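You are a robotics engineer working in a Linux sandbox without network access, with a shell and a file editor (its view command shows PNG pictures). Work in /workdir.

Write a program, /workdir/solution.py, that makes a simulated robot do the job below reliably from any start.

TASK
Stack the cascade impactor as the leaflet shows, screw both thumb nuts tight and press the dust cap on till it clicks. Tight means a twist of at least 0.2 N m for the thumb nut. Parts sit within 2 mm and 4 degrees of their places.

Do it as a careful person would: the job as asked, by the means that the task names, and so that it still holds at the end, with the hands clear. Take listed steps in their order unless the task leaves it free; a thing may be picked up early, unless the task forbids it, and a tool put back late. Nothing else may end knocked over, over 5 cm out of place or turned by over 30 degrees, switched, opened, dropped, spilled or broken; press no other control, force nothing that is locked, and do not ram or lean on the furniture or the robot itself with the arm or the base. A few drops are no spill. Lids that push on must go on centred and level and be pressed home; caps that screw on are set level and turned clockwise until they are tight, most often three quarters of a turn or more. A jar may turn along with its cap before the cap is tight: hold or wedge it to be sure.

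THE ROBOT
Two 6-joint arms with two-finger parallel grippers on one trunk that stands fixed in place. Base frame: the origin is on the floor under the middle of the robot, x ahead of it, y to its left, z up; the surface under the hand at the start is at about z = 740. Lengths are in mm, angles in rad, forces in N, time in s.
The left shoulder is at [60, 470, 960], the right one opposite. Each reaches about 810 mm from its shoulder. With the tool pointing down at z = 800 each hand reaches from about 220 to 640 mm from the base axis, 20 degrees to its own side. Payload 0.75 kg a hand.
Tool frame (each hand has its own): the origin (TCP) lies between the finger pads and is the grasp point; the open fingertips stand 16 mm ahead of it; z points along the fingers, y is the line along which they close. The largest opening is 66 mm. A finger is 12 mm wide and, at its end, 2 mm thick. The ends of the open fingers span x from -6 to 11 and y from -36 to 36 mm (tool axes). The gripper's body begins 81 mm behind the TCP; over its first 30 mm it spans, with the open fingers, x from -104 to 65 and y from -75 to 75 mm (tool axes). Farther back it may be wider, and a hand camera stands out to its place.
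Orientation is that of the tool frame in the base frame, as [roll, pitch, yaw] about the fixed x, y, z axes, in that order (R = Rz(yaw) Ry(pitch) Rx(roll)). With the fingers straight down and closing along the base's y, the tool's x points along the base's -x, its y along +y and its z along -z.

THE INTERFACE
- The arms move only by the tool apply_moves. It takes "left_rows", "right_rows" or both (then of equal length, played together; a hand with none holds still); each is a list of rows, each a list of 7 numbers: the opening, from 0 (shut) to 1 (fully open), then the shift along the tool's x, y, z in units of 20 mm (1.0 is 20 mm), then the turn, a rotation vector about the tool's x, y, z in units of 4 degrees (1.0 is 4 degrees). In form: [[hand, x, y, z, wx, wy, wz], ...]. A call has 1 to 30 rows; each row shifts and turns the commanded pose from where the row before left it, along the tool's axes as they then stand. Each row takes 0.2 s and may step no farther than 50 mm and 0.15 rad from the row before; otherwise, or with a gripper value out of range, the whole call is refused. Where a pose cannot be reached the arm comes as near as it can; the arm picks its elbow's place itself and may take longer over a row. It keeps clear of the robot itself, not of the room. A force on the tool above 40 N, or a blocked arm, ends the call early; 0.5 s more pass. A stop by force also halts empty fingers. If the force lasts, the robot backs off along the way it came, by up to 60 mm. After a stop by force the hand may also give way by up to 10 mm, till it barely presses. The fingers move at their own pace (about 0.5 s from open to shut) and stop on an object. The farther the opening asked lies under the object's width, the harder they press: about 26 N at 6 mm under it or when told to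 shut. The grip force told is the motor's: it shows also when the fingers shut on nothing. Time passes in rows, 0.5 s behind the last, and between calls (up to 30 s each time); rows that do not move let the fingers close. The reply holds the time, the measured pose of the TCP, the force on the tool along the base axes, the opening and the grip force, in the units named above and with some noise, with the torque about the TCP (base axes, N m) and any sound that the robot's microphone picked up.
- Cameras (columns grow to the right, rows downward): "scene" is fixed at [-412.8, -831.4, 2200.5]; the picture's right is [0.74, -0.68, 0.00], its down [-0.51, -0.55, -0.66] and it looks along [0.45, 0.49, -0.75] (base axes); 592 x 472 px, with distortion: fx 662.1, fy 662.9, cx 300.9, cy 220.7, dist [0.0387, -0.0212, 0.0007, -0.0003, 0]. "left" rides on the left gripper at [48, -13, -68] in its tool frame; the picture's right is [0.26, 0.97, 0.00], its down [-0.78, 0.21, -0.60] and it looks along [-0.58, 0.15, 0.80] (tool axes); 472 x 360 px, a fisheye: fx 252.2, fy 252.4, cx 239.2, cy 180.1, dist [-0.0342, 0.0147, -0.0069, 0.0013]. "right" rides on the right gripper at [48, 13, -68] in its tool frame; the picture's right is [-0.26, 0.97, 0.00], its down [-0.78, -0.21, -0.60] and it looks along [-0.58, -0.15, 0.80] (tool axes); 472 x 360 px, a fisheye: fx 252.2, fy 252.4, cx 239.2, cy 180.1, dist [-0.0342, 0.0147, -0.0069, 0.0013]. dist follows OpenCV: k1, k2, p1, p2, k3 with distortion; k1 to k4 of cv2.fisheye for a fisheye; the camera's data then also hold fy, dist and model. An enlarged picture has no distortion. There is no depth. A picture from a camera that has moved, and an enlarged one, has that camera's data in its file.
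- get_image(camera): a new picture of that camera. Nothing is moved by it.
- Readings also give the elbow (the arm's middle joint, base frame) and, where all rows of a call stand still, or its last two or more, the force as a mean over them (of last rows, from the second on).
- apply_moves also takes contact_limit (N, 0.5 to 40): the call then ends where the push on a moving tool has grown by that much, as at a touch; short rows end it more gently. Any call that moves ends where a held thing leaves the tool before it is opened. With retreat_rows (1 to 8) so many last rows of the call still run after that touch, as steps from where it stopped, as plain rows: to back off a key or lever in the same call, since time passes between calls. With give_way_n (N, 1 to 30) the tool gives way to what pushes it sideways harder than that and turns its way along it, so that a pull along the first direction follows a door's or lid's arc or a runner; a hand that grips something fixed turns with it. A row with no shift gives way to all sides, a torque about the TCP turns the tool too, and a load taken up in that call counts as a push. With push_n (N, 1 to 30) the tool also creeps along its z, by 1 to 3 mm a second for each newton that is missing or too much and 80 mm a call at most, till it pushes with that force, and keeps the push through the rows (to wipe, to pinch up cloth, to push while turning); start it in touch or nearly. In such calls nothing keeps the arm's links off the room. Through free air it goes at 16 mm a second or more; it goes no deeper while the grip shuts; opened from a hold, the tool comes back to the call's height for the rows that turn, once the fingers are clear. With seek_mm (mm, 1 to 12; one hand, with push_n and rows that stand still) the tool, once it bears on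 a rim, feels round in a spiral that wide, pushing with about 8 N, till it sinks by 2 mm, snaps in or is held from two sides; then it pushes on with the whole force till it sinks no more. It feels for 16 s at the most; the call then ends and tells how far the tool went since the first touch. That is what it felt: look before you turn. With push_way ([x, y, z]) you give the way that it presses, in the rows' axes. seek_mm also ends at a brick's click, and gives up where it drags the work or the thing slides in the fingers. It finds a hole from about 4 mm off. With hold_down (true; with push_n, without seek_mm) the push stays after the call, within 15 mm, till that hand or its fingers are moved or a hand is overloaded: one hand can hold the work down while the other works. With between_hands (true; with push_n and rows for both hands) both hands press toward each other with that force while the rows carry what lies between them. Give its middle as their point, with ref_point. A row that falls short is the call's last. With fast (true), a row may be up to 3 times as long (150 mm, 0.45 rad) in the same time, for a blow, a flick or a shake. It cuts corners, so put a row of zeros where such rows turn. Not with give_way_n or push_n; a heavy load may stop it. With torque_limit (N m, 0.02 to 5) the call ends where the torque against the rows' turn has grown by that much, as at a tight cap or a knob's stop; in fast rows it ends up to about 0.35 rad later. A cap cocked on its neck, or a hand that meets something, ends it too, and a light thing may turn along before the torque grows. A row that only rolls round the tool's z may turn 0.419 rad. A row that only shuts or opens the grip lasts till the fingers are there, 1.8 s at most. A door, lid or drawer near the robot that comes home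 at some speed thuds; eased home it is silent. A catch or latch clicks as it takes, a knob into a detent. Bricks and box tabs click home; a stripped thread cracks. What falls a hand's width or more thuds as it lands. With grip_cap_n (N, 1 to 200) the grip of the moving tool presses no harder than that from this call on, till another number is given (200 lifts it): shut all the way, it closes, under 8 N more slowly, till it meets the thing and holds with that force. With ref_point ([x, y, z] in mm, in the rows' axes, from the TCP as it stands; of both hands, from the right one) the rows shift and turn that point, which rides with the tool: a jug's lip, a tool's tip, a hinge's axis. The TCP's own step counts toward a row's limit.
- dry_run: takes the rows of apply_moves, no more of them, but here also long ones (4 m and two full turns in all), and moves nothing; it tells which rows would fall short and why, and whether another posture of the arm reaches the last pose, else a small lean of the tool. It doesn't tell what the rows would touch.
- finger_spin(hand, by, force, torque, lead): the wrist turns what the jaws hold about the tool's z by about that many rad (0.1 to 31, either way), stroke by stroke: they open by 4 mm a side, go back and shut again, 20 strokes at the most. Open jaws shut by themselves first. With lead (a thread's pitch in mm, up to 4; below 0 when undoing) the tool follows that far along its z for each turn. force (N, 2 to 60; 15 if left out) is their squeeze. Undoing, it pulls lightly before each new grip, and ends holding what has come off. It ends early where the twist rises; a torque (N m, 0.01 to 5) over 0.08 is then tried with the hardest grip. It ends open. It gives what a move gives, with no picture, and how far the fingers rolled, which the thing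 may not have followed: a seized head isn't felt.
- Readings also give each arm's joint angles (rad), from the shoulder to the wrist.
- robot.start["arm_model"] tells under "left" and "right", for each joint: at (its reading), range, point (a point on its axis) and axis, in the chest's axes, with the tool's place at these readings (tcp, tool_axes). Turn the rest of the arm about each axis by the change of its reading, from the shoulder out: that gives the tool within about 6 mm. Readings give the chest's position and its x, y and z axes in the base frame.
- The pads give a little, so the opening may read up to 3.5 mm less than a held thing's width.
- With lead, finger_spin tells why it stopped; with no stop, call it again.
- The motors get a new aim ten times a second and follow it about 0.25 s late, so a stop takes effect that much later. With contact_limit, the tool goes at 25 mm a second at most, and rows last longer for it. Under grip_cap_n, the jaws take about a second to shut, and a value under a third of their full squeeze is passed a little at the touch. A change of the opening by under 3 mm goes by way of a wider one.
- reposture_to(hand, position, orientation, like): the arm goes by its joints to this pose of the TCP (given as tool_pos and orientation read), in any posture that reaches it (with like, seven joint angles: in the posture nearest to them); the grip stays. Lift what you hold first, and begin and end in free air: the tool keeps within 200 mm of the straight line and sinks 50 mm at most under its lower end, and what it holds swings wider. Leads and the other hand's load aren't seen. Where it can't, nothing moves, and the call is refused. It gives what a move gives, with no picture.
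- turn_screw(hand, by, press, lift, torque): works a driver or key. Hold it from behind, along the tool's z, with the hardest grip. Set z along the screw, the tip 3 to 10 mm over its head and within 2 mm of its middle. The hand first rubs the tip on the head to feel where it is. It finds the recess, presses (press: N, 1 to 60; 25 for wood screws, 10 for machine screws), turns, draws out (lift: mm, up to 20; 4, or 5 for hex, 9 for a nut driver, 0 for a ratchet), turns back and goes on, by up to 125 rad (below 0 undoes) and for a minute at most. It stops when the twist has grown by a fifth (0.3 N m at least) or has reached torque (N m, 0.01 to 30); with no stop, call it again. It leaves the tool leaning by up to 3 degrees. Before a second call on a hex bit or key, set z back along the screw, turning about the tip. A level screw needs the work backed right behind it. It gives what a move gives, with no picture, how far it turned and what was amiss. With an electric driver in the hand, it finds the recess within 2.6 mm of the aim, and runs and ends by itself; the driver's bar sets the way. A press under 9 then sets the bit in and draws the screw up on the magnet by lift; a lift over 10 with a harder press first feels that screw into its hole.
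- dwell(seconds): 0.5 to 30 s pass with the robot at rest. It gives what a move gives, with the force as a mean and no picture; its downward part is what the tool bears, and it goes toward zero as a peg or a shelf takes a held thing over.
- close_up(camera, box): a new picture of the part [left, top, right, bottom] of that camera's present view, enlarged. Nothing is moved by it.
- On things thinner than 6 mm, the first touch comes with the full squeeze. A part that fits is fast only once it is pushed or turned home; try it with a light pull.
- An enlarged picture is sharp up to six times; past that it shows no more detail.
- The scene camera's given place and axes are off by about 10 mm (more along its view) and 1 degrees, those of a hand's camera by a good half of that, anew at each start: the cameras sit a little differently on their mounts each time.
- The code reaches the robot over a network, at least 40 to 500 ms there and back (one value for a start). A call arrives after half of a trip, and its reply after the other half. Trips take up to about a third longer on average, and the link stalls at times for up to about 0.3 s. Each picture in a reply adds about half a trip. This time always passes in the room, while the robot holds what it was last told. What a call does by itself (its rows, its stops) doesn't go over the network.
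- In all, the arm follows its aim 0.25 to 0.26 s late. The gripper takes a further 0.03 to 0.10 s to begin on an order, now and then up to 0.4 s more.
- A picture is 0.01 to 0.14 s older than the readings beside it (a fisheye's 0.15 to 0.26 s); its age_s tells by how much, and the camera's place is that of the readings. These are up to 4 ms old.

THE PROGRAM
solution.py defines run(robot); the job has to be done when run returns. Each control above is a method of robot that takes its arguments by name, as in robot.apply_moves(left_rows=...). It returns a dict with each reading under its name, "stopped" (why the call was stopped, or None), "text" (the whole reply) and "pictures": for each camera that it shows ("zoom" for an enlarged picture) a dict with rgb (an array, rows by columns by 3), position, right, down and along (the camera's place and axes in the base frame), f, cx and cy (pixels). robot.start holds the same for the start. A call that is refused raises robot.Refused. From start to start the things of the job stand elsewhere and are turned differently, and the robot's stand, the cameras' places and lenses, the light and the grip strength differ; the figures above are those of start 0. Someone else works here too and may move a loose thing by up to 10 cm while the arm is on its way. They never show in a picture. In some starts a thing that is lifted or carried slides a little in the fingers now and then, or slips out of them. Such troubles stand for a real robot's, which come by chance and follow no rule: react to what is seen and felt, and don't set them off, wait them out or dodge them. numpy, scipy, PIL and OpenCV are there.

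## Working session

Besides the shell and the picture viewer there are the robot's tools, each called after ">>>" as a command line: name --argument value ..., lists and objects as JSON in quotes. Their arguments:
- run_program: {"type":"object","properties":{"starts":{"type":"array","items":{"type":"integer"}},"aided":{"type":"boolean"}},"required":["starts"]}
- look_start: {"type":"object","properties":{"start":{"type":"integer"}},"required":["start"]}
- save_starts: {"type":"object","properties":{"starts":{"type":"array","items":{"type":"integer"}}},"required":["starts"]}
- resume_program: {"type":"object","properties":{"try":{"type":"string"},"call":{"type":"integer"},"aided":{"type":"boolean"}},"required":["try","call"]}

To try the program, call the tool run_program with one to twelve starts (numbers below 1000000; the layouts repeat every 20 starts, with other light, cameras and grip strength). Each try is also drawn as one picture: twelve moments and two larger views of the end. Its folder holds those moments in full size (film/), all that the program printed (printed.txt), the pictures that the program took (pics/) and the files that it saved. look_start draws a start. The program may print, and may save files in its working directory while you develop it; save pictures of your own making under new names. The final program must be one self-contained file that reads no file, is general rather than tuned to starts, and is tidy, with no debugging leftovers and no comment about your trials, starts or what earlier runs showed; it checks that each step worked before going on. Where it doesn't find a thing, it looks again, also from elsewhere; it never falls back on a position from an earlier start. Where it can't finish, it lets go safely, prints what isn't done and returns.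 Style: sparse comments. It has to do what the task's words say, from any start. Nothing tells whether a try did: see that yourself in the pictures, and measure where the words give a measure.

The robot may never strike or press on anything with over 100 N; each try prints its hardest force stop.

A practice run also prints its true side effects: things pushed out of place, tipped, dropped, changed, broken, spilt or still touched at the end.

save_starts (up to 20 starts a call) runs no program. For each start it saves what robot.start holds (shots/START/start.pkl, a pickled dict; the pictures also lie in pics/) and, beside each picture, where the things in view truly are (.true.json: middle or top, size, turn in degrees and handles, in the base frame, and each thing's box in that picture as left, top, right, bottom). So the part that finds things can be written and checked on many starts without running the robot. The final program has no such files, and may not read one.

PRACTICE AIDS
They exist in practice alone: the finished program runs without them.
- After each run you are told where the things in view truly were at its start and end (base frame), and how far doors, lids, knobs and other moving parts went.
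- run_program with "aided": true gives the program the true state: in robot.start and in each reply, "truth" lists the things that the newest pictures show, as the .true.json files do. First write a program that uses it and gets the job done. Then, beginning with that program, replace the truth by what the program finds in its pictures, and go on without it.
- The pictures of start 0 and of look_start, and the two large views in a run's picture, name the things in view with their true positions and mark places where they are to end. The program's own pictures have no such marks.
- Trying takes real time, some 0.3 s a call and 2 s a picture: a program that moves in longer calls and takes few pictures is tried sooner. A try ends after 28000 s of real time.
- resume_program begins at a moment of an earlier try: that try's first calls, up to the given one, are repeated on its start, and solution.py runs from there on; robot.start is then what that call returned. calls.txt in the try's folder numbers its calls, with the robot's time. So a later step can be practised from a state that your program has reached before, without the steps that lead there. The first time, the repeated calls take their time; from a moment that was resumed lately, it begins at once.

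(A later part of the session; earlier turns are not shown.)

```bash
cd /workdir; cat src/h_arm.py src/i_plan.py
```

```text
from g_world import *
from contextlib import suppress

FULL_GAP = 66.0
COMPLIANCE = np.array([3, 2.7, 2.6, 15, 15, 30]) / 1000
ROW_SHIFT, ROW_TURN = 20.0, np.radians(4)


class Setback(Exception):
    """A step did not go as planned."""


def joint_distance(a, b):
    """Roughly how far the hand's parts move between two postures, in mm."""
    return max(np.linalg.norm((b - a) * [500, 450, 350, 200, 250, 150]), 0.1)


class Arm:
    """Moves one arm by joint readings, allowing for its sag and friction."""

    def __init__(self, side, robot, world):
        self.side, self.robot, self.world = side, robot, world
        self.opening = FULL_GAP
        self.trim, self.drag = np.zeros(6), np.zeros(6)
        self.way = np.zeros(6)
        self.load, self.grip = None, None
        self.clicked = False
        self.outward = np.sign(SHOULDER[side][1])
        self.signs = np.array([-1, 1, 1, -1, 1, -1]) if side == 'left' else np.ones(6)
        self.rest = inverse(side, frame(leaning(-0.6 * self.outward, -0.2), (300, 420 * self.outward, 1010)))
        self.read(robot.start)
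        self.aim = self.q.copy()

    def read(self, reply):
        side = self.side
        told = frame(Rotation.from_euler('xyz', reply[side + '_orientation']).as_matrix(), reply[side + '_tool_pos'])
        coarse = np.array(reply[side + '_joint angles'])[[0, 1, 3, 4, 5, 6]] * self.signs
        fine = inverse(side, told, coarse, -0.1)
        self.q = coarse if fine is None or np.abs(fine - coarse).max() > 0.02 else fine
        self.gap = reply[side + '_finger_gap']
        self.force, self.torque = np.array(reply[side + '_ft_force']), np.array(reply[side + '_ft_torque'])
        heard = str(reply.get('heard'))
        self.clicked = (self.clicked or 'snap' in heard or 'click' in heard) and 'pop' not in heard

    @property
    def pose(self):
        return self.world.tool(self.side, self.q)

    def aim_for(self, q, way=0):
        """The aim at which the joints come to q, moving this way (-1 to 1) against their friction."""
        weight = weight_torques(self.side, q)
        sag = COMPLIANCE * weight + [0, 0.00175, 0, 0, 0, 0]
        friction = np.array([2, 3.75, 2.8, 1, 1.8, 1]) + np.array([0, 1, 1, 0, 0, 0]) * weight
        return q + self.trim + way * (self.drag + friction / 1000) - sag

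    def play(self, aims=(), rest=2):
        rows, hand = [], float(np.clip(self.opening / FULL_GAP, 0, 1))
        for aim in aims:
            stride = difference(forward(self.side, aim), forward(self.side, self.aim))
            parts = int(max(np.linalg.norm(stride[:3]) / 45, np.linalg.norm(stride[3:]) / 0.135)) + 1
            for q in np.linspace(self.aim, aim, parts + 1)[1:]:
                step = inv(forward(self.side, self.aim)) @ forward(self.side, q)
                rows.append(np.r_[hand, step[:3, 3] / ROW_SHIFT, rotvec(step[:3, :3]) / ROW_TURN].tolist())
                self.aim = q
        rows += [[hand] + [0.0] * 6] * rest
        for k in range(0, len(rows), 30):
            reply = self.robot.apply_moves(**{self.side + '_rows': rows[k:k + 30]})
            self.read(reply)
            if reply['stopped']:
                self.aim = self.q
                raise Setback(f"{self.side} arm: {reply['stopped']}")

    def reposture(self, aim):
        T = forward(self.side, aim)
        self.read(self.robot.reposture_to(hand=self.side, position=T[:3, 3].tolist(),
                                          orientation=Rotation.from_matrix(T[:3, :3]).as_euler('xyz').tolist(),
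                                          like=np.insert(aim * self.signs, 2, 0.0).tolist()))
        self.aim = aim

    def resync(self):
        """Commands the present aim outright, which undoes the drift that many rows add up to."""
        with suppress(self.robot.Refused):
            self.reposture(self.aim)

    def lead(self, route, rest=0):
        """Passes through joint readings, leading each joint against its friction."""
        ways = np.clip(np.gradient([self.q, *route], axis=0)[1:] / 0.001, -1, 1)
        aims = [self.aim_for(q, way) for q, way in zip(route, ways)]
        self.play([*aims, aims[-1], self.aim_for(route[-1])], rest)

    def follow(self, waypoints, step=25.0):
        """Travels through joint waypoints, easing in and out."""
        route = np.array([self.q, *waypoints])
        marks = np.cumsum([0] + [joint_distance(a, b) for a, b in zip(route, route[1:])])
        count = int(marks[-1] / step) + 3
        speed = np.minimum(np.minimum(np.arange(count), np.arange(count)[::-1]) + 0.5, 3)
        run = np.cumsum(speed) / speed.sum() * marks[-1]
        self.lead(np.stack([np.interp(run, marks, joint) for joint in route.T], 1), rest=1)

    def joints(self, T, near=None):
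        q = self.world.joints(self.side, T, self.q if near is None else near, 0.0)
        if q is None:
            raise Setback(f'{self.side} arm cannot reach {np.round(T[:3, 3])}')
        return q

    def glide(self, T, step=5.0):
        """Goes slowly along a straight line to a pose."""
        here = self.pose
        change = difference(T, here)
        turn = np.linalg.norm(change[3:])
        count = int(max(np.linalg.norm(change[:3]) / step, turn / 0.05)) + 2
        route = [self.joints(nudge(here, change * t)) for t in np.sin(np.linspace(0, np.pi / 2, count + 1))]
        way = self.joints(nudge(here, change * np.repeat([1, turn > 0.02], 3))) - self.q
        self.way = way = np.clip(way / 0.0007, -1, 1)
        aims = [self.aim_for(q, way) for q in route[1:]]
        self.play([self.aim_for(route[0], way / 2), *aims, aims[-1], self.aim_for(route[-1])], rest=0)

    def sweep(self, poses):
        route = [self.q]
        for T in poses:
            route.append(self.joints(T, route[-1]))
        self.lead(route[1:])

    def settle(self, T, within=0.5, tries=5):
        """Corrects what friction has left of the way to a pose."""
        for _ in range(tries):
            miss = difference(T, self.pose)
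            turn = np.linalg.norm(miss[3:])
            if np.linalg.norm(miss[:3] / within) < 1 and turn < 0.02:
                return True
            short = np.clip(self.joints(nudge(self.pose, miss * np.repeat([1, 0.4], 3))) - self.q, -0.008, 0.008)
            self.trim = np.clip(self.trim + 0.3 * short, -0.01, 0.01)
            self.drag = np.clip(self.drag + 0.25 * short * self.way, -0.002, 0.006)
            self.glide(T)
        return False

    def press(self, q, point, force):
        """Loads the soft joints so that the hand, staying at q, pushes straight down at this point."""
        axes, points = joint_axes(self.side, q)
        torques = (np.cross(point - points, -force * UP) * axes).sum(1) / 1000
        self.play(np.linspace(self.aim, self.aim_for(q) + COMPLIANCE * torques, 4)[1:], rest=0)

    def look(self):
        view = EdgeView(self.robot.get_image(camera=self.side)['pictures'][self.side])
        view.side, view.q, view.gap = self.side, self.q, self.gap
        return view
from h_arm import *
import itertools

STAND_FRONT, STAND_TOP, WALL_BEHIND_LEAFLET = 178.0, 840.0, 120.0
LEAST_WRIST_BEND = 0.24


def prism(outline, y_from, y_to, spacing=11.0):
    """Points over a body with this (x, z) outline."""
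    outline = np.array(outline, float)
    rim = np.vstack([np.linspace(a, b, int(np.linalg.norm(b - a) / spacing) + 1, endpoint=False)
                     for a, b in zip(outline, np.roll(outline, -1, 0))])
    ys = np.linspace(y_from, y_to, int((y_to - y_from) / spacing) + 2)
    return np.array([(x, y, z) for x, z in rim for y in ys] +
                    [(x, y, z) for x, z in (rim[::2] + rim.mean(0)) / 2 for y in (y_from, y_to)])


def hand_body(side):
    y = 15 if side == 'right' else -15
    return np.vstack([prism([(-20, -70), (20, -70), (20, -100), (-20, -100)], -76, 76),
                      prism([(42, -77), (55, -67), (70, -86), (55, -98), (25, -110)], y - 11, y + 11),
                      prism([(-20, -90), (-105, -97), (-118, -119), (-80, -142), (-25, -125)], -29, 29),
                      prism([(-28, -110), (28, -110), (28, -225), (-28, -225)], -30, 30, 20)])


def finger_points(gap):
    sections = np.concatenate([Fingers(gap).sections(side) for side in (-1, 1)], 1)
    return np.vstack([sections, (sections[1:] + sections[:-1]) / 2]).reshape(-1, 3)


def outline_points(solids):
    return np.vstack([s.fixed[::4, :3] for s in solids])


class Planner:
    """Keeps one arm, and what it holds, clear of the room."""

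    def __init__(self, arm):
        self.arm, self.world = arm, arm.world
        self.body = hand_body(arm.side)

    def cloud(self, gap, load=None, grip=None):
        held = [apply(grip, outline_points(load.solids))] if load else []
        return np.vstack([self.body, finger_points(gap), *held])

    def reach(self, T, margin=0.03):
        q = self.world.joints(self.arm.side, T, margin=margin)
        return q if q is not None and q[4] > LEAST_WRIST_BEND + 3 * margin else None

    def clearance(self, postures, cloud, ignore=(), table=True):
        world, side = self.world, self.arm.side
        P, girth = [], []
        for q in postures:
            T = world.tool(side, q)
            P += [apply(T, cloud), np.linspace(apply(T, (0, 0, -HAND_LENGTH)), elbow_of(side, q), 12)]
            girth += [np.zeros(len(cloud)), np.full(12, 45.0)]
        P, girth = np.vstack(P), np.concatenate(girth)
        x, y, z = apply(inv(world.leaflet), P).T
        face = z * np.sin(LEAFLET_LEAN) - x * np.cos(LEAFLET_LEAN)
        gaps = [beyond(face - 8, np.abs(y) - LEAFLET_HALF_WIDTH - 12, z - LEAFLET_HEIGHT, x - 120) - girth,
                beyond(P[:, 0] - STAND_FRONT, P[:, 2] - STAND_TOP) - girth,
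                world.leaflet[0, 3] + WALL_BEHIND_LEAFLET - P[:, 0] - girth]
        if table:
            gaps.append(P[:, 2] - TABLE - girth)
        for thing in world.on_table():
            T = world.pose(thing)
            near = P[:, 2] - girth < TABLE + thing.kind.height + 70
            near &= np.hypot(P[:, 0] - T[0, 3], P[:, 1] - T[1, 3]) - girth < thing.kind.radius + 30
            if thing not in ignore and near.any():
                gaps.append(distance(thing.solids, apply(inv(T), P[near])) - girth[near])
        return min(g.min() for g in gaps)

    def route(self, goal, margin=14.0):
        """Joint waypoints to the goal by the shortest way that stays clear."""
        arm = self.arm
        cloud = self.cloud(max(arm.gap, arm.opening), arm.load, arm.grip)
        nodes = [arm.q, goal, arm.rest]
        for q in (arm.q, goal, (arm.q + goal) / 2):
            T = self.world.tool(arm.side, q)
            inward = unit((SHOULDER[arm.side] - T[:3, 3]) * [1, 1, 0])
            for rise, shift in itertools.product((0, 35, 80, 150, 230), (0, 90 * inward, -70 * T[:3, 2] * [1, 1, 0])):
                via = self.reach(frame(T[:3, :3], T[:3, 3] + rise * UP + shift))
                if via is not None and self.clearance([via], cloud) > margin:
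                    nodes.append(via)
        ends = [min(self.clearance([q], cloud) - 2, margin) for q in nodes[:2]]
        length = np.array([[joint_distance(a, b) for b in nodes] for a in nodes])
        slack = {}

        def spare(i, j):
            if (i, j) not in slack:
                wanted = min([margin] + [ends[k] for k in (i, j) if k < 2])
                slack[i, j] = self.clearance(np.linspace(nodes[i], nodes[j], int(length[i, j] / 12) + 2), cloud) - wanted
            return slack[i, j]

        paths = [(0, *vias, 1) for n in range(3) for vias in itertools.permutations(range(2, len(nodes)), n)]
        for path in sorted(paths, key=lambda p: sum(length[leg] + 10 for leg in zip(p, p[1:]))):
            if all(spare(*leg) >= 0 for leg in zip(path, path[1:])):
                return [nodes[k] for k in path[1:]]
        raise Setback(f'no free way for the {arm.side} arm')
```

```bash
cd /workdir; cat src/j_hand.py src/k_job.py
```

```text
from i_plan import *
from harness import note  # dev

PAD = np.array([3.7, 0.0, 10.0])
SNUG, TIGHT = 0.18, 0.22
PUSH_GAP = 46.0
Grasp = namedtuple('Grasp', 'cost hand heading lean q roll', defaults=[0.0])


def wide(kind):
    return min(kind.width + 16, FULL_GAP)


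def grip_pose(kind, place, heading, lean, roll=0.0):
    R = rot(roll * rot_z(heading)[:3, 0]) @ leaning(heading, lean)
    lowest = min((R @ (x, 0, FINGERTIP))[2] for x in FINGER[0, 1:3])
    height = max(kind.tip_height, 1 + wide(kind) / 2 * abs(roll))
    return frame(R, place + np.r_[-(R @ PAD)[:2], height - lowest])


def push_pose(base, heading, lean):
    """The tool pose at which the fingertips meet the side of the base's slab."""
    R, way = leaning(heading, lean), rot_z(heading)[:, 0]
    half = SHAPES['base'][0].half[np.abs(way @ base[:3, :2]).argmax()]
    return frame(R, base[:3, 3] - half * way + 10 * UP - R @ (FINGER[0, 1], 0, FINGERTIP))


def backed(T, back, up):
    """A tool pose drawn back against its heading, and raised."""
    return frame(T[:3, :3], T[:3, 3] - back * unit(np.cross(T[:3, 1], UP)) + up * UP)


def hover(T, scale=1.0):
    return backed(T, 60 * scale * max(-T[2, 0], 0), 42 * scale * -T[2, 2])


def tilt(T):
    return np.arccos(np.clip(T[2, 2], -1, 1))


def yaw_of(T):
    return np.arctan2(T[1, 0], T[0, 0])


def heading_of(T):
    return np.arctan2(-T[0, 1], T[1, 1])


def cheapest(options):
    return sorted((o for o in options if o.cost < np.inf), key=lambda o: o.cost)


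class Hand(Planner):
    """One arm with its camera: looks, picks and sets down."""

    view, lean = None, 0.0

    def look(self, *first):
        arm, world = self.arm, self.world
        view = self.view = arm.look()
        world.mask_fingers(view)
        if arm.load:
            seen = self.between_fingers(arm.load, arm.grip)
            arm.grip = arm.grip if seen is None else seen
            view.carried.append((arm.load.solids, inv(world.mount[arm.side]) @ arm.grip))
        before = arm.pose  # dev
        seen = world.update(view, first)
        note('look', arm.side, [t.name for t in first if t not in seen], len(seen), difference(arm.pose, before) * [1, 1, 1, 1e3, 1e3, 1e3], view=view, hand=self)  # dev
        return all(t in seen for t in first)

    def between_fingers(self, thing, expected):
        """Where the last picture shows a thing in the tool's frame, though it may have slid or pivoted; else None."""
        view, solids = self.view, thing.solids
        view.pose, view.blockers = self.world.mount[view.side], view.carried[:1]
        pivots = [frame(rot_y(a), PAD) @ frame(None, -PAD) @ expected for a in np.radians(np.arange(-30, 31, 3))]
        starts = sorted((view.search(solids, T, 16, (0.94, 0.97, 1.0, 1.03, 1.06)) for T in pivots), key=lambda s: -s[0])
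        fits = [view.fit(solids, T, spread(1.3, 0.04), widths=(3, 2, 1.5, 1, 1))
                for T in (expected, starts[0][1], starts[1][1])]
        fit = max(fits, key=lambda f: f.match + 0.02 * (f is fits[0]) - 0.01 * np.linalg.norm((f.pose - expected)[:3, 3]))
        note('load', [round(float(f.match), 2) for f in fits], difference(fit.pose, expected) * [1, 1, 1, 57.3, 57.3, 57.3], self.arm.gap)  # dev
        return fit.pose if fit.match > 0.3 else None

    def travel(self, T):
        goal = self.reach(T, 0.0)
        if goal is None:
            raise Setback(f'{self.arm.side} arm cannot reach {np.round(T[:3, 3])}')
        self.arm.follow(self.route(goal), 18.0 if self.arm.load else 28.0)

    def park(self):
        if joint_distance(self.arm.q, self.arm.rest) > 30:
            self.arm.follow(self.route(self.arm.rest), 28.0)

    def rate(self, poses, cloud, ignore=(), least=3.0, margin=0.03):
        """What it costs to pass through these poses (infinite if out of reach or too tight), and the first posture."""
        postures = [self.reach(T, margin) for T in poses]
        if any(q is None for q in postures):
            return np.inf, None
        room = [self.clearance([q], cloud, ignore, table=False) for q in (*postures, (postures[0] + postures[1]) / 2)]
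        if min(room) < least:
            return np.inf, None
        strain = max(0.2 * abs(q[3]) + 0.1 * abs(q[5]) + 3 * max(0.7 - q[4], 0) + 3 * max(0.9 - q[2], 0)
                     + 25 * max(0.68 - q[2], 0) + 2 * max(q[2] - 2.4, 0) for q in postures)
        return np.sum(6 / np.minimum(room, 20) - 0.3) + strain, postures[0]

    def grasps(self, thing, T, lean, rolls=(0,)):
        """Ways to take or leave a thing that stands on the table at this pose."""
        headings = np.radians(np.arange(-180, 180, 10))
        if thing.name == 'yoke bar':
            headings = yaw_of(T) + np.array([0, np.pi])
        cloud, found = self.cloud(wide(thing.kind)), []
        for heading, roll in itertools.product(headings, rolls):
            G = grip_pose(thing.kind, T[:3, 3], heading, lean, roll)
            cost, q = self.rate([hover(G, 1.3), G, backed(G, 0, 36)], cloud, [thing], 4.0)
            found.append(Grasp(cost + 30 * abs(roll), self, heading, lean, q, roll))
        return cheapest(found)

    def pick(self, thing, grasp):
        arm, world = self.arm, self.world

        def goal():
            return grip_pose(thing.kind, world.pose(thing)[:3, 3], grasp.heading, grasp.lean, grasp.roll)

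        arm.opening, self.lean = wide(thing.kind), grasp.lean
        self.travel(hover(goal(), 1.3))
        world.unsettle(thing, 1.5)
        if not self.look(thing):
            raise Setback(f'the {thing.name} is not where it was')
        arm.glide(backed(goal(), 0, 4), 7.0)
        if not self.look(thing):
            raise Setback(f'the {thing.name} is not between the fingers')
        arm.glide(goal())
        arm.settle(goal(), np.array([1.0, 1.0, 0.7]), 3)
        note('at grip', difference(arm.pose, goal()) * [1, 1, 1, 1e3, 1e3, 1e3])  # dev
        self.close_on(thing, world.pose(thing))
        arm.glide(backed(arm.pose, 0, 36), 7.0)
        self.look()

    def squeeze(self, thing):
        self.arm.opening = thing.kind.width - 10
        self.arm.play()
        if not -5 < self.arm.gap - thing.kind.width < 2:
            raise Setback(f'the fingers missed the {thing.name}')

    def loosen(self, thing, room=9.0):
        self.arm.opening = thing.kind.width + room
        self.arm.play()

    def turn(self, nut, poses, warily):
        """One stroke on a nut; tells whether it met resistance."""
        self.squeeze(nut)
        for part in np.array_split(poses, len(poses) // 3 if warily else 1):
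            self.arm.sweep(part)
            note('turned', self.arm.force, self.arm.torque * 100)  # dev
            if warily and self.arm.torque[2] > SNUG:
                return True
        return False

    def wring(self, nut, poses):
        """Turns in small steps, at first empty to feel the wrist's own friction; gives the twist reached beyond that."""
        arm, felt = self.arm, []
        for T in poses:
            if len(felt) == 2:
                self.squeeze(nut)
            arm.play([arm.aim_for(arm.joints(T))], rest=0)
            felt.append(arm.torque[2])
            twist = np.mean(np.sort(felt)[-2:]) - max(np.mean(felt[:2]), 0.03)
            if twist > TIGHT + 0.1 and len(felt) > 5:
                break
        note('wring', np.array(felt) * 100)  # dev
        return twist

    def close_on(self, thing, T):
        arm = self.arm
        self.squeeze(thing)
        arm.load, arm.grip, thing.loose = thing, inv(arm.pose) @ T, False
        arm.grip[:3, :3] = rot(np.cross(arm.grip[:3, 2], arm.grip[:3, 2] * [1, 0, 1])) @ arm.grip[:3, :3]
        arm.grip[1, 3] = 0

    def carrying(self, T, grasp):
        """The tool pose that brings the load upright to this pose."""
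        R, grip = leaning(grasp.heading, grasp.lean), self.arm.grip
        for _ in range(2):
            R = rot(np.cross(R @ grip[:3, 2], UP)) @ R
        if self.arm.load.name == 'yoke bar':
            x, y, _ = T[:3, :3].T @ R @ grip[:3, 0]
            R = rot_z(-np.arctan(y / x)) @ R
        return frame(R, T[:3, 3] - R @ grip[:3, 3])

    def release(self):
        thing, self.arm.load = self.arm.load, None
        self.loosen(thing, 4.0)

    def set_down(self, put, spot):
        arm, thing = self.arm, self.arm.load

        def goal():
            R = leaning(put.heading, put.lean)
            rim = thing.kind.radius * np.sin(tilt(frame(R) @ arm.grip))
            G = frame(R, spot[:3, 3] - R @ arm.grip[:3, 3] + (0.3 * rim - 1) * UP)
            return backed(G, 0, max(grip_pose(thing.kind, spot[:3, 3], put.heading, put.lean)[2, 3] - 2 - G[2, 3], 0))

        self.travel(backed(goal(), 0, 36))
        self.look()
        arm.glide(goal())
        self.world.put(thing, arm.pose @ arm.grip, 3.0)
        thing.loose = True
        self.release()
        arm.opening = wide(thing.kind)
        arm.glide(hover(arm.pose, 1.3), 7.0)
        self.look(thing)

    def shove(self, push, far):
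        """Slides the base over the table with both fingertips."""
        arm, world, base = self.arm, self.world, self.world.base
        arm.opening = PUSH_GAP
        self.travel(backed(push_pose(world.pose(base), push.heading, push.lean), 30, 40))
        if not self.look(base):
            raise Setback('the base is not where it was')
        G, way = push_pose(world.pose(base), push.heading, push.lean), rot_z(push.heading)[:, 0]
        arm.settle(backed(G, 10, 0), np.array([3.0, 3.0, 1.0]))
        try:
            arm.glide(backed(G, -0.7 * far, 0), 2.0)
            lag = 0.7 * far - difference(arm.pose, G)[:3] @ way
            note('shove', difference(arm.pose, G)[:3], arm.force)  # dev
            arm.glide(backed(G, -far - min(lag, 12), 0), 2.0)
            note('shove', difference(arm.pose, G)[:3], arm.force)  # dev
        finally:
            world.put(base, frame(None, max(difference(arm.pose, G)[:3] @ way, 0) * way) @ world.pose(base), 3.0)
        arm.glide(backed(arm.pose, 12, 3))
        arm.glide(backed(arm.pose, 18, 37), 7.0)
        if not self.look(base):
            raise Setback('the base is not where it was pushed')

    def back_out(self):
        """Lets go of anything but a load, and rises clear of the work."""
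        arm = self.arm
        arm.play()
        if arm.load and arm.gap < arm.load.kind.width - 6:
            arm.load = None
        if not arm.load and arm.gap > arm.opening + 3:
            arm.opening = arm.gap + 6
            arm.play()
        if joint_distance(arm.q, arm.rest) > 60:
            for rise in (45, 30, 15):
                if self.reach(backed(arm.pose, 0, rise), 0.0) is not None:
                    arm.glide(backed(arm.pose, 0, rise), 4.0)
                    break
from j_hand import *

# Where each hand looks from: x, y outward, z, heading inward, lean.
OUTLOOKS = np.array([(380, 440, 1000, 1.5, -0.45), (420, 330, 1000, 1.2, -0.3), (300, 300, 1000, 1.6, -0.3),
                     (410, 170, 1010, 1.4, -0.2), (310, 120, 1010, 1.6, -0.15), (360, 30, 1020, 1.5, 0.0)])
OUTLOOK_SHIFTS = [(0, 0, 0, 0, 0), (15, -20, -10, -0.15, 0.08), (-15, 40, -10, 0.1, -0.1)]
# A part's place on the base (along the rods' line, height) and how far above it the part first engages.
Step = namedtuple('Step', 'name along level entry')
STEPS = [Step('filter holder', 0, 35, SPIGOT), Step('collection plate', 0, 46, SPIGOT),
         Step('blue stage', 0, 57, SPIGOT), Step('collection plate', 0, 71, SPIGOT),
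         Step('green stage', 0, 82, SPIGOT), Step('collection plate', 0, 96, SPIGOT),
         Step('yellow stage', 0, 107, SPIGOT), Step('collection plate', 0, 121, SPIGOT),
         Step('red stage', 0, 132, SPIGOT), Step('inlet cone', 0, 146, SPIGOT), Step('yoke bar', 0, 169, 32),
         Step('thumb nut', -ROD_OFFSET, 178, 11), Step('thumb nut', ROD_OFFSET, 178, 11), Step('dust cap', 0, 191, 10)]
Transfer = namedtuple('Transfer', 'cost thing take put')


def swing(take, put):
    """How far a load tips on the way between two postures."""
    side = take.hand.arm.side
    upright = forward(side, take.q)[2, :3]
    return np.arccos(min(forward(side, (take.q + put.q) / 2)[2, :3] @ upright, 1))


def transfers(thing, takes, puts):
    return [Transfer(take.cost + put.cost + 8 * swing(take, put) + joint_distance(take.q, put.q) / 400, thing, take, put)
            for take in takes for put in puts]


def approach(G, step, hand):
    """Rings come in between the rods; other parts wait to one side, where they do not hide their place."""
    if step.entry == SPIGOT:
        return backed(G, 62, step.entry + 14)
    return backed(G, 0, TUBE_TOP + 13 - step.level) @ frame(None, (0, 25 * hand.arm.outward, 0))


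def rate_delivery(G, step, hand, least=1.5, margin=0.03):
    cloud = hand.cloud(KINDS[step.name].width + 4)
    return hand.rate([approach(G, step, hand), backed(G, 0, step.entry + 9), G], cloud, (), least, margin)


class Bench:
    """Finds the parts on the table and gets them into a hand."""

    def __init__(self, robot):
        self.robot, self.world = robot, World()
        self.hands = [Hand(Arm(side, robot, self.world)) for side in SHOULDER]
        self.tours, self.shoves = 0, []

    def make_room(self, hand=None):
        for other in self.hands:
            if other is hand:
                hand.arm.resync()
            else:
                other.park()

    def tour(self):
        """Pictures of the whole table, each time from somewhat different places."""
        views, outlooks = [], OUTLOOKS + OUTLOOK_SHIFTS[self.tours % len(OUTLOOK_SHIFTS)]
        for hand in self.hands:
            arm, own = hand.arm, []
            arm.opening = FULL_GAP
            for x, y, z, heading, lean in outlooks:
                arm.follow([inverse(arm.side, frame(leaning(-heading * arm.outward, lean), (x, y * arm.outward, z)))], 35.0)
                own.append(arm.look())
            arm.follow([arm.rest], 35.0)
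            if not self.tours:
                self.world.find_mount(own)
            views += own
        for view in views:
            self.world.mask_fingers(view)
        self.tours += 1
        return views

    def prepare(self):
        for hand in self.hands:
            hand.arm.reposture(hand.arm.rest)
        self.world.survey(self.tour())
        for _ in range(2):
            if not all(thing.known for thing in self.world.things):
                self.world.review(self.tour())

    def seat(self, step):
        return self.world.pose(self.world.base) @ frame(None, (step.along, 0, step.level))

    def deliveries(self, hand, step, lean):
        seat, found = self.seat(step), []
        if step.entry == SPIGOT:
            turns = [side + skew for side in (-90, 90) for skew in (0, -5, 5, -10, 10, -15, 15)]
        else:
            turns = range(0, 360, 180 if step.name == 'yoke bar' else 10)
        for heading in yaw_of(seat) + np.radians(turns):
            cost, q = rate_delivery(grip_pose(KINDS[step.name], seat[:3, 3], heading, lean), step, hand)
            found.append(Grasp(cost + 6 * lean**2 * (step.entry != SPIGOT), hand, heading, lean, q))
        return cheapest(found)[:4]

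    def ways_in(self, step):
        leans = (47, 52, 57) if step.entry == SPIGOT else (0, 12, 24, 35, 45)
        found = [self.deliveries(hand, step, lean) for hand in self.hands for lean in np.radians(leans)]
        return [puts for puts in found if puts]

    def ways_off(self, thing, T):
        for leans, rolls in (((-30, 0, 25, 45), [0]), (range(-40, 51, 10), [0, -0.11, 0.11])):
            found = [hand.grasps(thing, T, lean, rolls)[:6] for hand in self.hands for lean in np.radians(leans)]
            if any(found):
                return sorted((takes for takes in found if takes), key=lambda takes: takes[0].cost)[:6]
        return []

    def direct(self, thing, T, ways):
        return cheapest(t for puts in ways for t in transfers(thing, puts[0].hand.grasps(thing, T, puts[0].lean), puts))[:1]

    def across(self, thing, ways, spot):
        return cheapest(t for takes in ways for t in transfers(thing, takes, takes[0].hand.grasps(thing, spot, takes[0].lean)))[:1]

    def free_spots(self, thing):
        """Poses on the mat with room around them, nearest to the thing first."""
        world = self.world
        P = np.array([(x, y, TABLE + 7) for x in np.arange(280, world.leaflet[0, 3] - 50, 20) for y in range(-360, 361, 20)])
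        room = np.min([distance(t.solids, apply(inv(world.pose(t)), P)) for t in world.on_table() if t is not thing], 0)
        room = np.minimum(room, world.leaflet[0, 3] - P[:, 0]) - thing.kind.radius
        merit = np.where(room > 12, 6 * np.minimum(room, 45) - np.linalg.norm(P - world.pose(thing)[:3, 3], axis=1), -np.inf)
        while merit.max() > -np.inf:
            x, y, _ = P[merit.argmax()]
            merit[np.linalg.norm(P[:, :2] - (x, y), axis=1) < 35] = -np.inf
            for yaw in np.radians((0, 45, 90, 135) if thing.name == 'yoke bar' else (0,)):
                yield frame(rot_z(yaw), (x, y, TABLE))

    def relay(self, thing, ways, limit, twice=True):
        """A move across the table that leaves the thing better placed for these ways on, or the first of two such."""
        fair = min(puts[0].cost for puts in ways) + 3.5
        takes = self.ways_off(thing, self.world.pose(thing)) if limit > fair else []
        best, goals = None, []
        for spot in self.free_spots(thing):
            if not takes or limit < fair:
                break
            for onward in self.direct(thing, spot, ways):
                goals.append((onward.cost, spot))
                for move in self.across(thing, takes, spot) if onward.cost < limit else []:
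                    best, limit = (move, spot), onward.cost - 0.5
        if limit == np.inf and goals and twice:
            beyond_reach = self.ways_off(thing, min(goals, key=lambda goal: goal[0])[1])
            return self.relay(thing, beyond_reach, limit, False) if beyond_reach else None
        return best

    def next_move(self, step, things):
        """A transfer and its spot on the table, which is None where the part can go straight in."""
        ways = self.ways_in(step)
        plans = cheapest(t for thing in things for t in self.direct(thing, self.world.pose(thing), ways))
        for thing in things if ways else []:
            relay = self.relay(thing, ways, plans[0].cost - 4 if plans else np.inf)
            if relay:
                return relay
        return (plans[0], None) if plans else None

    def pushes(self, far):
        """Ways to push the base by one of its sides into free room, with the pose that it then has."""
        world, base = self.world, self.world.base
        T, slab = world.pose(base), base.solids[0]
        for k in range(4):
            heading = yaw_of(T) + k * np.pi / 2
            way = rot_z(heading)[:, 0]
            after, found = frame(None, far * way) @ T, []
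            room = [slab.distance(apply(inv(after), world.pose(t)[:3, 3])) - t.kind.radius
                    for t in world.on_table() if t is not base]
            room.append(-apply(inv(world.leaflet) @ after, outline_points([slab]))[:, 0].max())
            for hand, lean in itertools.product(self.hands, np.radians((25, 35, 45, 52)) if min(room) > 8 else []):
                G, cloud = push_pose(T, heading, lean), hand.cloud(PUSH_GAP)
                cost, q = hand.rate([backed(G, 30, 40), backed(G, 10, 0)], cloud)
                found.append(Grasp(cost + hand.rate([G, backed(G, -far - 12, 0)], cloud, [base])[0], hand, heading, lean, q))
            yield from ((push, after) for push in cheapest(found)[:1])

    def make_way(self, step, things):
        """Pushes the base aside where that brings a part within reach."""
        world, base, helpful = self.world, self.world.base, []
        state = world.x.copy()
        for far, push, after in [(far, *option) for far in (45.0, 90.0) for option in self.pushes(far)]:
            world.x[base.slot][:2] = after[:2, 3]
            found = self.next_move(step, things)
            helpful += [(push.cost + found[0].cost + far / 45, push, far)] if found else []
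        world.x = state
        if not helpful:
            raise Setback(f'no way to bring the {step.name} to its place')
        _, push, far = min(helpful, key=lambda option: option[0])
        self.make_room(push.hand)
        self.shoves.append((push.heading, world.pose(base)))
        push.hand.shove(push, far)

    def push_back(self):
        while self.shoves:
            heading, before = self.shoves[-1]
            far = difference(self.world.pose(self.world.base), before)[:3] @ rot_z(heading)[:, 0]
            for push, _ in list(self.pushes(far)) if far > 12 else []:
                if np.cos(push.heading - heading) < -0.7:
                    self.make_room(push.hand)
                    push.hand.shove(push, far)
            self.shoves.pop()

    def take(self, transfer):
        hand = transfer.take.hand
        self.make_room(hand)
        note('==', transfer.thing.name, hand.arm.side, np.array([transfer.cost, transfer.take.cost, transfer.put.cost]), np.degrees([transfer.take.heading, transfer.put.heading, transfer.put.lean, transfer.take.roll, swing(transfer.take, transfer.put)]))  # dev
        hand.pick(transfer.thing, transfer.take)

    def put_aside(self, hand):
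        arm, thing = hand.arm, hand.arm.load
        self.world.put(thing, arm.pose @ arm.grip, 3.0)
        held = Grasp(0.0, hand, heading_of(arm.pose), hand.lean, arm.q)
        moves = [(move, spot) for spot in itertools.islice(self.free_spots(thing), 24)
                 for move in self.across(thing, [[held]], spot)]
        if not moves:
            raise Setback(f'no free place for the {thing.name}')
        move, spot = min(moves, key=lambda m: m[0].cost)
        hand.set_down(move.put, spot)

    def fetch(self, step):
        """Picks up a part for this step, handing it on over the table where that helps."""
        world = self.world
        things = [t for t in world.named(step.name) if t in world.on_table()]
        if not things or not world.base.known:
            raise Setback(f"the {'base' if things else step.name} is not in sight")
        for _ in range(5):
            move, spot = self.next_move(step, things) or (None, None)
            if move is None:
                self.make_way(step, things)
                continue
            self.take(move)
            if spot is None:
                return move.put
            move.put.hand.set_down(move.put, spot)
        raise Setback(f'the {step.name} does not get within reach')
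```

```bash
cd /workdir; cat src/l_fit.py
```

```text
from k_job import *
from harness import save  # dev

STROKE_STEP, THREAD_LEAD = np.radians(7.5), 1.25 / (2 * np.pi)
NUT_RUN = 7.0
TRIES = 7
# Shifts of the tool (y outward) for a second view of a peg, best first.
SECOND_LOOKS = [(0, 45, -55), (20, 45, -35), (20, 35, -15), (30, 0, -45), (-25, 0, -25), (30, 0, -10)]


class Job(Bench):
    """Builds the impactor step by step."""

    def __init__(self, robot):
        super().__init__(robot)
        self.done, self.part = 0, None
        self.mounted = False

    def watch_base(self, hand):
        self.world.unsettle(self.world.base, 0.7)
        if hand.look(self.world.base):
            return True
        self.world.unsettle(self.world.base, 3.0)
        note('BASE NOT SEEN')  # dev
        return self.world.confirm(hand.view, self.world.base)

    def find_base(self, hand):
        if not self.watch_base(hand):
            raise Setback('the base is not where it was')
        return hand.view

    def sight(self, step, views, solids):
        """A part's seat as these of the base's solids alone show it in the pictures, and whether they showed."""
        world, seen = self.world, False
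        T, slack = world.pose(world.base), spread((1.0, 1.0, 0.5), (0.0003, 0.0003, 0.007))
        for view in views:
            view.pose = world.camera(view)
            world.block(view, world.base, solids)
            fit = view.fit(solids, T, slack, widths=(4, 3, 2, 1.5, 1, 1))
            note('sight', round(fit.match, 2), fit.points, difference(fit.pose, world.pose(world.base)) * [1, 1, 1, 1e3, 1e3, 1e3])  # dev
            if fit.match > 0.38:
                T, seen = fit.pose, True
                slack = np.linalg.inv(np.linalg.inv(slack) + fit.information) + spread(0.2, 0.0003)
        return T @ frame(None, (step.along, 0, step.level)), seen

    def come_near(self, step, put):
        """Brings the load beside its place; gives the pictures taken there, for a peg from two sides."""
        hand, arm, views = put.hand, put.hand.arm, []

        def near():
            return approach(hand.carrying(self.seat(step), put), step, hand)

        if step.entry != SPIGOT:
            cloud = hand.cloud(arm.gap, arm.load, arm.grip)
            for x, y, z in SECOND_LOOKS:
                far = near() @ frame(None, (x, y * arm.outward, z))
                if hand.rate([far, near()], cloud, least=7.0)[0] < 9:
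                    hand.travel(far)
                    views += [hand.view for seen in [self.watch_base(hand)] if seen]
                    break
        hand.travel(near())
        if not self.watch_base(hand) and not views:
            raise Setback('the base is not where it was')
        if rate_delivery(hand.carrying(self.seat(step), put), step, hand, 0.3, 0.0)[0] == np.inf:
            raise Setback(f'the {step.name} has slid too far in the fingers')
        if arm.pose[2, 3] < near()[2, 3] - 4:
            arm.glide(near())
        return views + [hand.view]

    def lower(self, put, seat, start, end):
        """Lines the load up just above `start` and lowers it to `end`; tells how high above the seat it stays."""
        hand, arm = put.hand, put.hand.arm
        G = hand.carrying(seat, put)
        arm.glide(backed(G, 0, start + 2.5))
        arm.settle(backed(G, 0, start + 2.5), np.array([0.6, 0.6, 2.0]))
        note('above', difference(arm.pose, G) * [1, 1, 1, 1e3, 1e3, 1e3], arm.force)  # dev
        arm.glide(backed(G, 0, end), 2.0)
        note('down', difference(arm.pose, G) * [1, 1, 1, 1e3, 1e3, 1e3], arm.force)  # dev
        return (arm.pose @ arm.grip)[2, 3] - seat[2, 3]

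    def stack(self, step, put):
        """Sets a ring into the one below. Rings have play, so each is drawn toward the base's axis."""
        hand, arm, world = put.hand, put.hand.arm, self.world
        views = self.come_near(step, put)
        for _ in range(4):
            arm.glide(backed(hand.carrying(self.seat(step), put), 0, step.entry + 9), 6.0)
            self.watch_base(hand)
            views.append(hand.view)
            mouth, seen = self.sight(step, views, world.rings[-1:] or world.rigid)
            if not seen:
                raise Setback('the top of the stack is not in sight')
            to_axis = difference(self.sight(step, views, world.rigid)[0], mouth) * [1, 1, 0, 0, 0, 0]
            height = self.lower(put, nudge(mouth, np.clip(to_axis, -0.6, 0.6)), step.entry, -1)
            if height < step.entry - 1.3:
                centred = hand.carrying(nudge(mouth, np.clip(to_axis, -1.5, 1.5)), put)
                arm.settle(backed(centred, 0, height - 0.5), np.array([0.9, 0.9, 4.0]), 2)
                note('centred', to_axis[:2], difference(arm.pose, centred)[:3])  # dev
                return
            views = []
        raise Setback(f'the {step.name} does not go in')

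    def slip_over(self, step, put, pegs):
        """Brings the load down over pegs: (solids, height at which the load meets them, how far it must go on)."""
        hand, arm = put.hand, put.hand.arm
        for ahead in (0, 0, 1.5, -1.5):
            views, shift = self.come_near(step, put), frame(None, ahead * rot_z(put.heading)[:, 0])
            seats = [shift @ self.sight(step, views, solids)[0] for solids, _, _ in pegs]
            arm.glide(backed(hand.carrying(seats[0], put), 0, step.entry + 8))
            if all(self.lower(put, seat, top, top - depth - 5.5) < top - depth for seat, (_, top, depth) in zip(seats, pegs)):
                return seats[-1]
            arm.glide(backed(hand.carrying(seats[0], put), 0, TUBE_TOP + 10 - step.level), 3.0)
        raise Setback(f'the {step.name} does not go on')

    def insert(self, step, put):
        tube = self.world.rings[-1:]
        if step.name == 'yoke bar':
            seat = self.slip_over(step, put, [(tube, step.entry, 3), (RODS, ROD_TOP - step.level, 3)])
            put.hand.arm.glide(backed(put.hand.carrying(seat, put), 0, 1), 3.0)
        elif step.name == 'thumb nut':
            self.slip_over(step, put, [([RODS[step.along > 0]], step.entry, 2.2)])
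        elif step.name == 'dust cap':
            self.slip_over(step, put, [(tube, step.entry, 4)])
        else:
            self.stack(step, put)

    def mount(self, step):
        """Puts a part in its place and lets go; takes it up again where it is seen to sit high or askew."""
        put = self.fetch(step)
        hand, arm = put.hand, put.hand.arm
        self.part = arm.load
        for other in self.hands:
            other.arm.clicked = False
        for _ in range(3):
            self.insert(step, put)
            away = backed(hand.carrying(self.seat(step), put), 60 * (step.entry == SPIGOT), step.entry + 14)
            self.mounted = True
            hand.release()
            self.watch_base(hand)
            seen = hand.between_fingers(self.part, arm.grip)
            if seen is None:
                raise Setback(f'the {step.name} is not seen in its place')
            T = arm.pose @ seen
            x, y, z = (inv(self.seat(step)) @ T)[:3, 3] - NUT_RUN * (step.name == 'thumb nut') * UP
            note('seat', (inv(self.seat(step)) @ T)[:3, 3], np.degrees(T[:2, 2]))  # dev
            if z < 2 + 1.5 * (step.name == 'dust cap') and np.hypot(x, y) < 4.5 and tilt(T) < 0.02 + 0.8 / self.part.kind.radius:
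                arm.glide(away, 8.0)
                return
            hand.close_on(self.part, T)
            self.mounted = False
            arm.glide(backed(arm.pose, 0, step.entry + 12), 3.0)
            hand.look()
        raise Setback(f'the {step.name} does not sit in its place')

    def strokes(self, step):
        """The hand, lean and run of headings (clockwise) that turn a nut best."""
        kind, place, found = KINDS[step.name], self.seat(step)[:3, 3], []
        headings = -STROKE_STEP * np.arange(round(2 * np.pi / STROKE_STEP))
        for hand, lean in itertools.product(self.hands, np.radians((0, 10, 20, 30, 40))):
            cloud = hand.cloud(kind.width + 9)
            poses = [grip_pose(kind, place, heading, lean) for heading in headings]
            rated = 2 * [hand.rate([backed(G, 0, 29), G], cloud) for G in poses]
            for count, k in itertools.product((7, 10, 13, 17, 21), range(len(headings))):
                costs, postures = zip(*rated[k:k + count])
                if max(costs) < np.inf and np.abs(np.diff(postures, axis=0)).max() < 3 * STROKE_STEP:
                    cost = np.mean(costs) + 8 * lean + 50 / count
                    found.append(Grasp(cost, hand, headings[k] + headings[:count], lean, postures[0]))
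        if not found:
            raise Setback('no hand can turn the thumb nut')
        return cheapest(found)[0]

    def screw(self, step):
        plan, nut = self.strokes(step), self.part
        hand, arm, headings = plan.hand, plan.hand.arm, plan.heading
        first = headings[0]
        note('screw', arm.side, np.degrees([plan.lean, headings[0], headings[-1]]))  # dev
        self.make_room(hand)
        place = home = self.seat(step)[:3, 3] + NUT_RUN * UP

        def pose(heading, up=0.0):
            return grip_pose(nut.kind, place + up * UP, heading, plan.lean)

        def find():
            self.find_base(hand)
            expected = frame(None, np.r_[self.seat(step)[:2, 3], place[2]])
            seen = hand.between_fingers(nut, inv(arm.pose) @ expected)
            if seen is None:
                raise Setback('the thumb nut is not seen on its stud')
            seen = (arm.pose @ seen)[:3, 3]
            note('nut', seen - self.seat(step)[:3, 3], seen - home, arm.trim * 1e3)  # dev
            # Aim a little toward where the nut first stood, or the loose base wanders with the strokes.
            return seen + np.clip(0.3 * (home - seen), -1, 1) * [1, 1, 0]

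        arm.opening = nut.kind.width + 9
        hand.travel(pose(first, 22))
        place, snug, proofs = find(), False, 0
        for _ in range(int(16 * np.pi / np.ptp(headings)) + 8):
            arm.resync()
            arm.settle(pose(first), np.array([0.8, 0.8, 1.5]), 3)
            if snug:
                twist = hand.wring(nut, [pose(first - a) for a in np.radians(np.arange(3, 43, 3))])
                snug, proofs = twist > SNUG - 0.06, (proofs + 1) * (twist > TIGHT)
            else:
                low = place[2] - self.seat(step)[2, 3] < 2.2
                snug = hand.turn(nut, [pose(h, (h - first) * THREAD_LEAD) for h in headings[1:]], low)
            hand.loosen(nut)
            if proofs == 2:
                arm.glide(backed(arm.pose, 0, 25))
                return
            turned = (first + 0.5 - heading_of(arm.pose)) % (2 * np.pi) - 0.5
            arm.sweep([pose(first - a) for a in np.linspace(turned, 0, int(abs(turned) / STROKE_STEP) + 3)])
            place = find()
        raise Setback('the thumb nut does not get tight')

    def press_home(self, step):
        """Pushes on the cap with the shut fingers till it clicks."""
        puts = cheapest(puts[0] for puts in self.ways_in(step))
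        if not puts:
            raise Setback('no hand can press the dust cap')
        put, cap = puts[0], self.part
        hand, arm, R = put.hand, put.hand.arm, leaning(put.heading, put.lean)
        tip = np.array([FINGER[0, 2] if put.lean else PAD[0], 0, FINGERTIP])

        def touch(up):
            return frame(R, self.seat(step)[:3, 3] + (cap.kind.height + up) * UP - R @ tip)

        self.make_room(hand)
        hand.travel(touch(14))
        self.find_base(hand)
        arm.opening = 4.0
        arm.glide(touch(5))
        arm.settle(touch(5), np.array([0.8, 0.8, 2.0]))
        arm.glide(touch(0), 2.0)
        q, point = arm.q, apply(arm.pose, tip)
        for force in range(8, 57, 4):
            arm.press(q, point, force)
            note('press', force, arm.force, arm.pose[:3, 3] - self.world.tool(arm.side, q)[:3, 3], arm.clicked)  # dev
            if arm.force[2] > (12 if any(h.arm.clicked for h in self.hands) else 31):
                break
        arm.press(arm.q, point, 0)
        arm.glide(touch(20))
        if not any(h.arm.clicked for h in self.hands):
            raise Setback('the dust cap does not click')

    def recover(self):
        """Empties the hands, draws them back and looks at the whole table again."""
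        for hand in self.hands:
            hand.back_out()
            if hand.arm.load:
                self.put_aside(hand)
        self.make_room()
        for hand in self.hands:
            hand.arm.trim = np.zeros(6)
            hand.arm.reposture(hand.arm.rest)
        for thing in self.world.things:
            thing.loose = not thing.built_in
        self.world.review(self.tour())
        if self.mounted:
            self.mounted = not self.part.known
            self.part.loose = self.part.known

    def assemble(self, step):
        if not self.mounted:
            self.mount(step)
        if step.name == 'thumb nut':
            self.screw(step)
        elif step.name == 'dust cap':
            self.press_home(step)
        self.world.build_in(self.part, (step.along, 0, step.level))
        self.mounted = False

    def persist(self, action, *arguments):
        """Does something, after a setback anew; tells whether it worked."""
        for attempt in range(TRIES):
            try:
                if attempt and self.world.leaflet is not None:
                    self.recover()
                action(*arguments)
                return True
            except (Setback, self.robot.Refused) as trouble:
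                print(f'Setback: {trouble}')
                note('SETBACK', trouble)  # dev
                save(self, 'x')  # dev
        return False

    def withdraw(self):
        for hand in self.hands:
            try:
                if hand.arm.load:
                    hand.back_out()
                    self.put_aside(hand)
                hand.park()
            except (Setback, self.robot.Refused) as trouble:
                print(trouble)

    def work(self):
        save(self, 0)  # dev
        while self.done < len(STEPS) and self.persist(self.assemble, STEPS[self.done]):
            self.done += 1
            save(self, self.done)  # dev
        self.persist(self.push_back)
        self.withdraw()


def run(robot):
    job = Job(robot)
    if job.persist(job.prepare):
        job.work()
    left = ', '.join(step.name for step in STEPS[job.done:])
    print(f'Not done: {left}.' if left else 'The impactor is stacked, both nuts are tight and the cap is on.')
```

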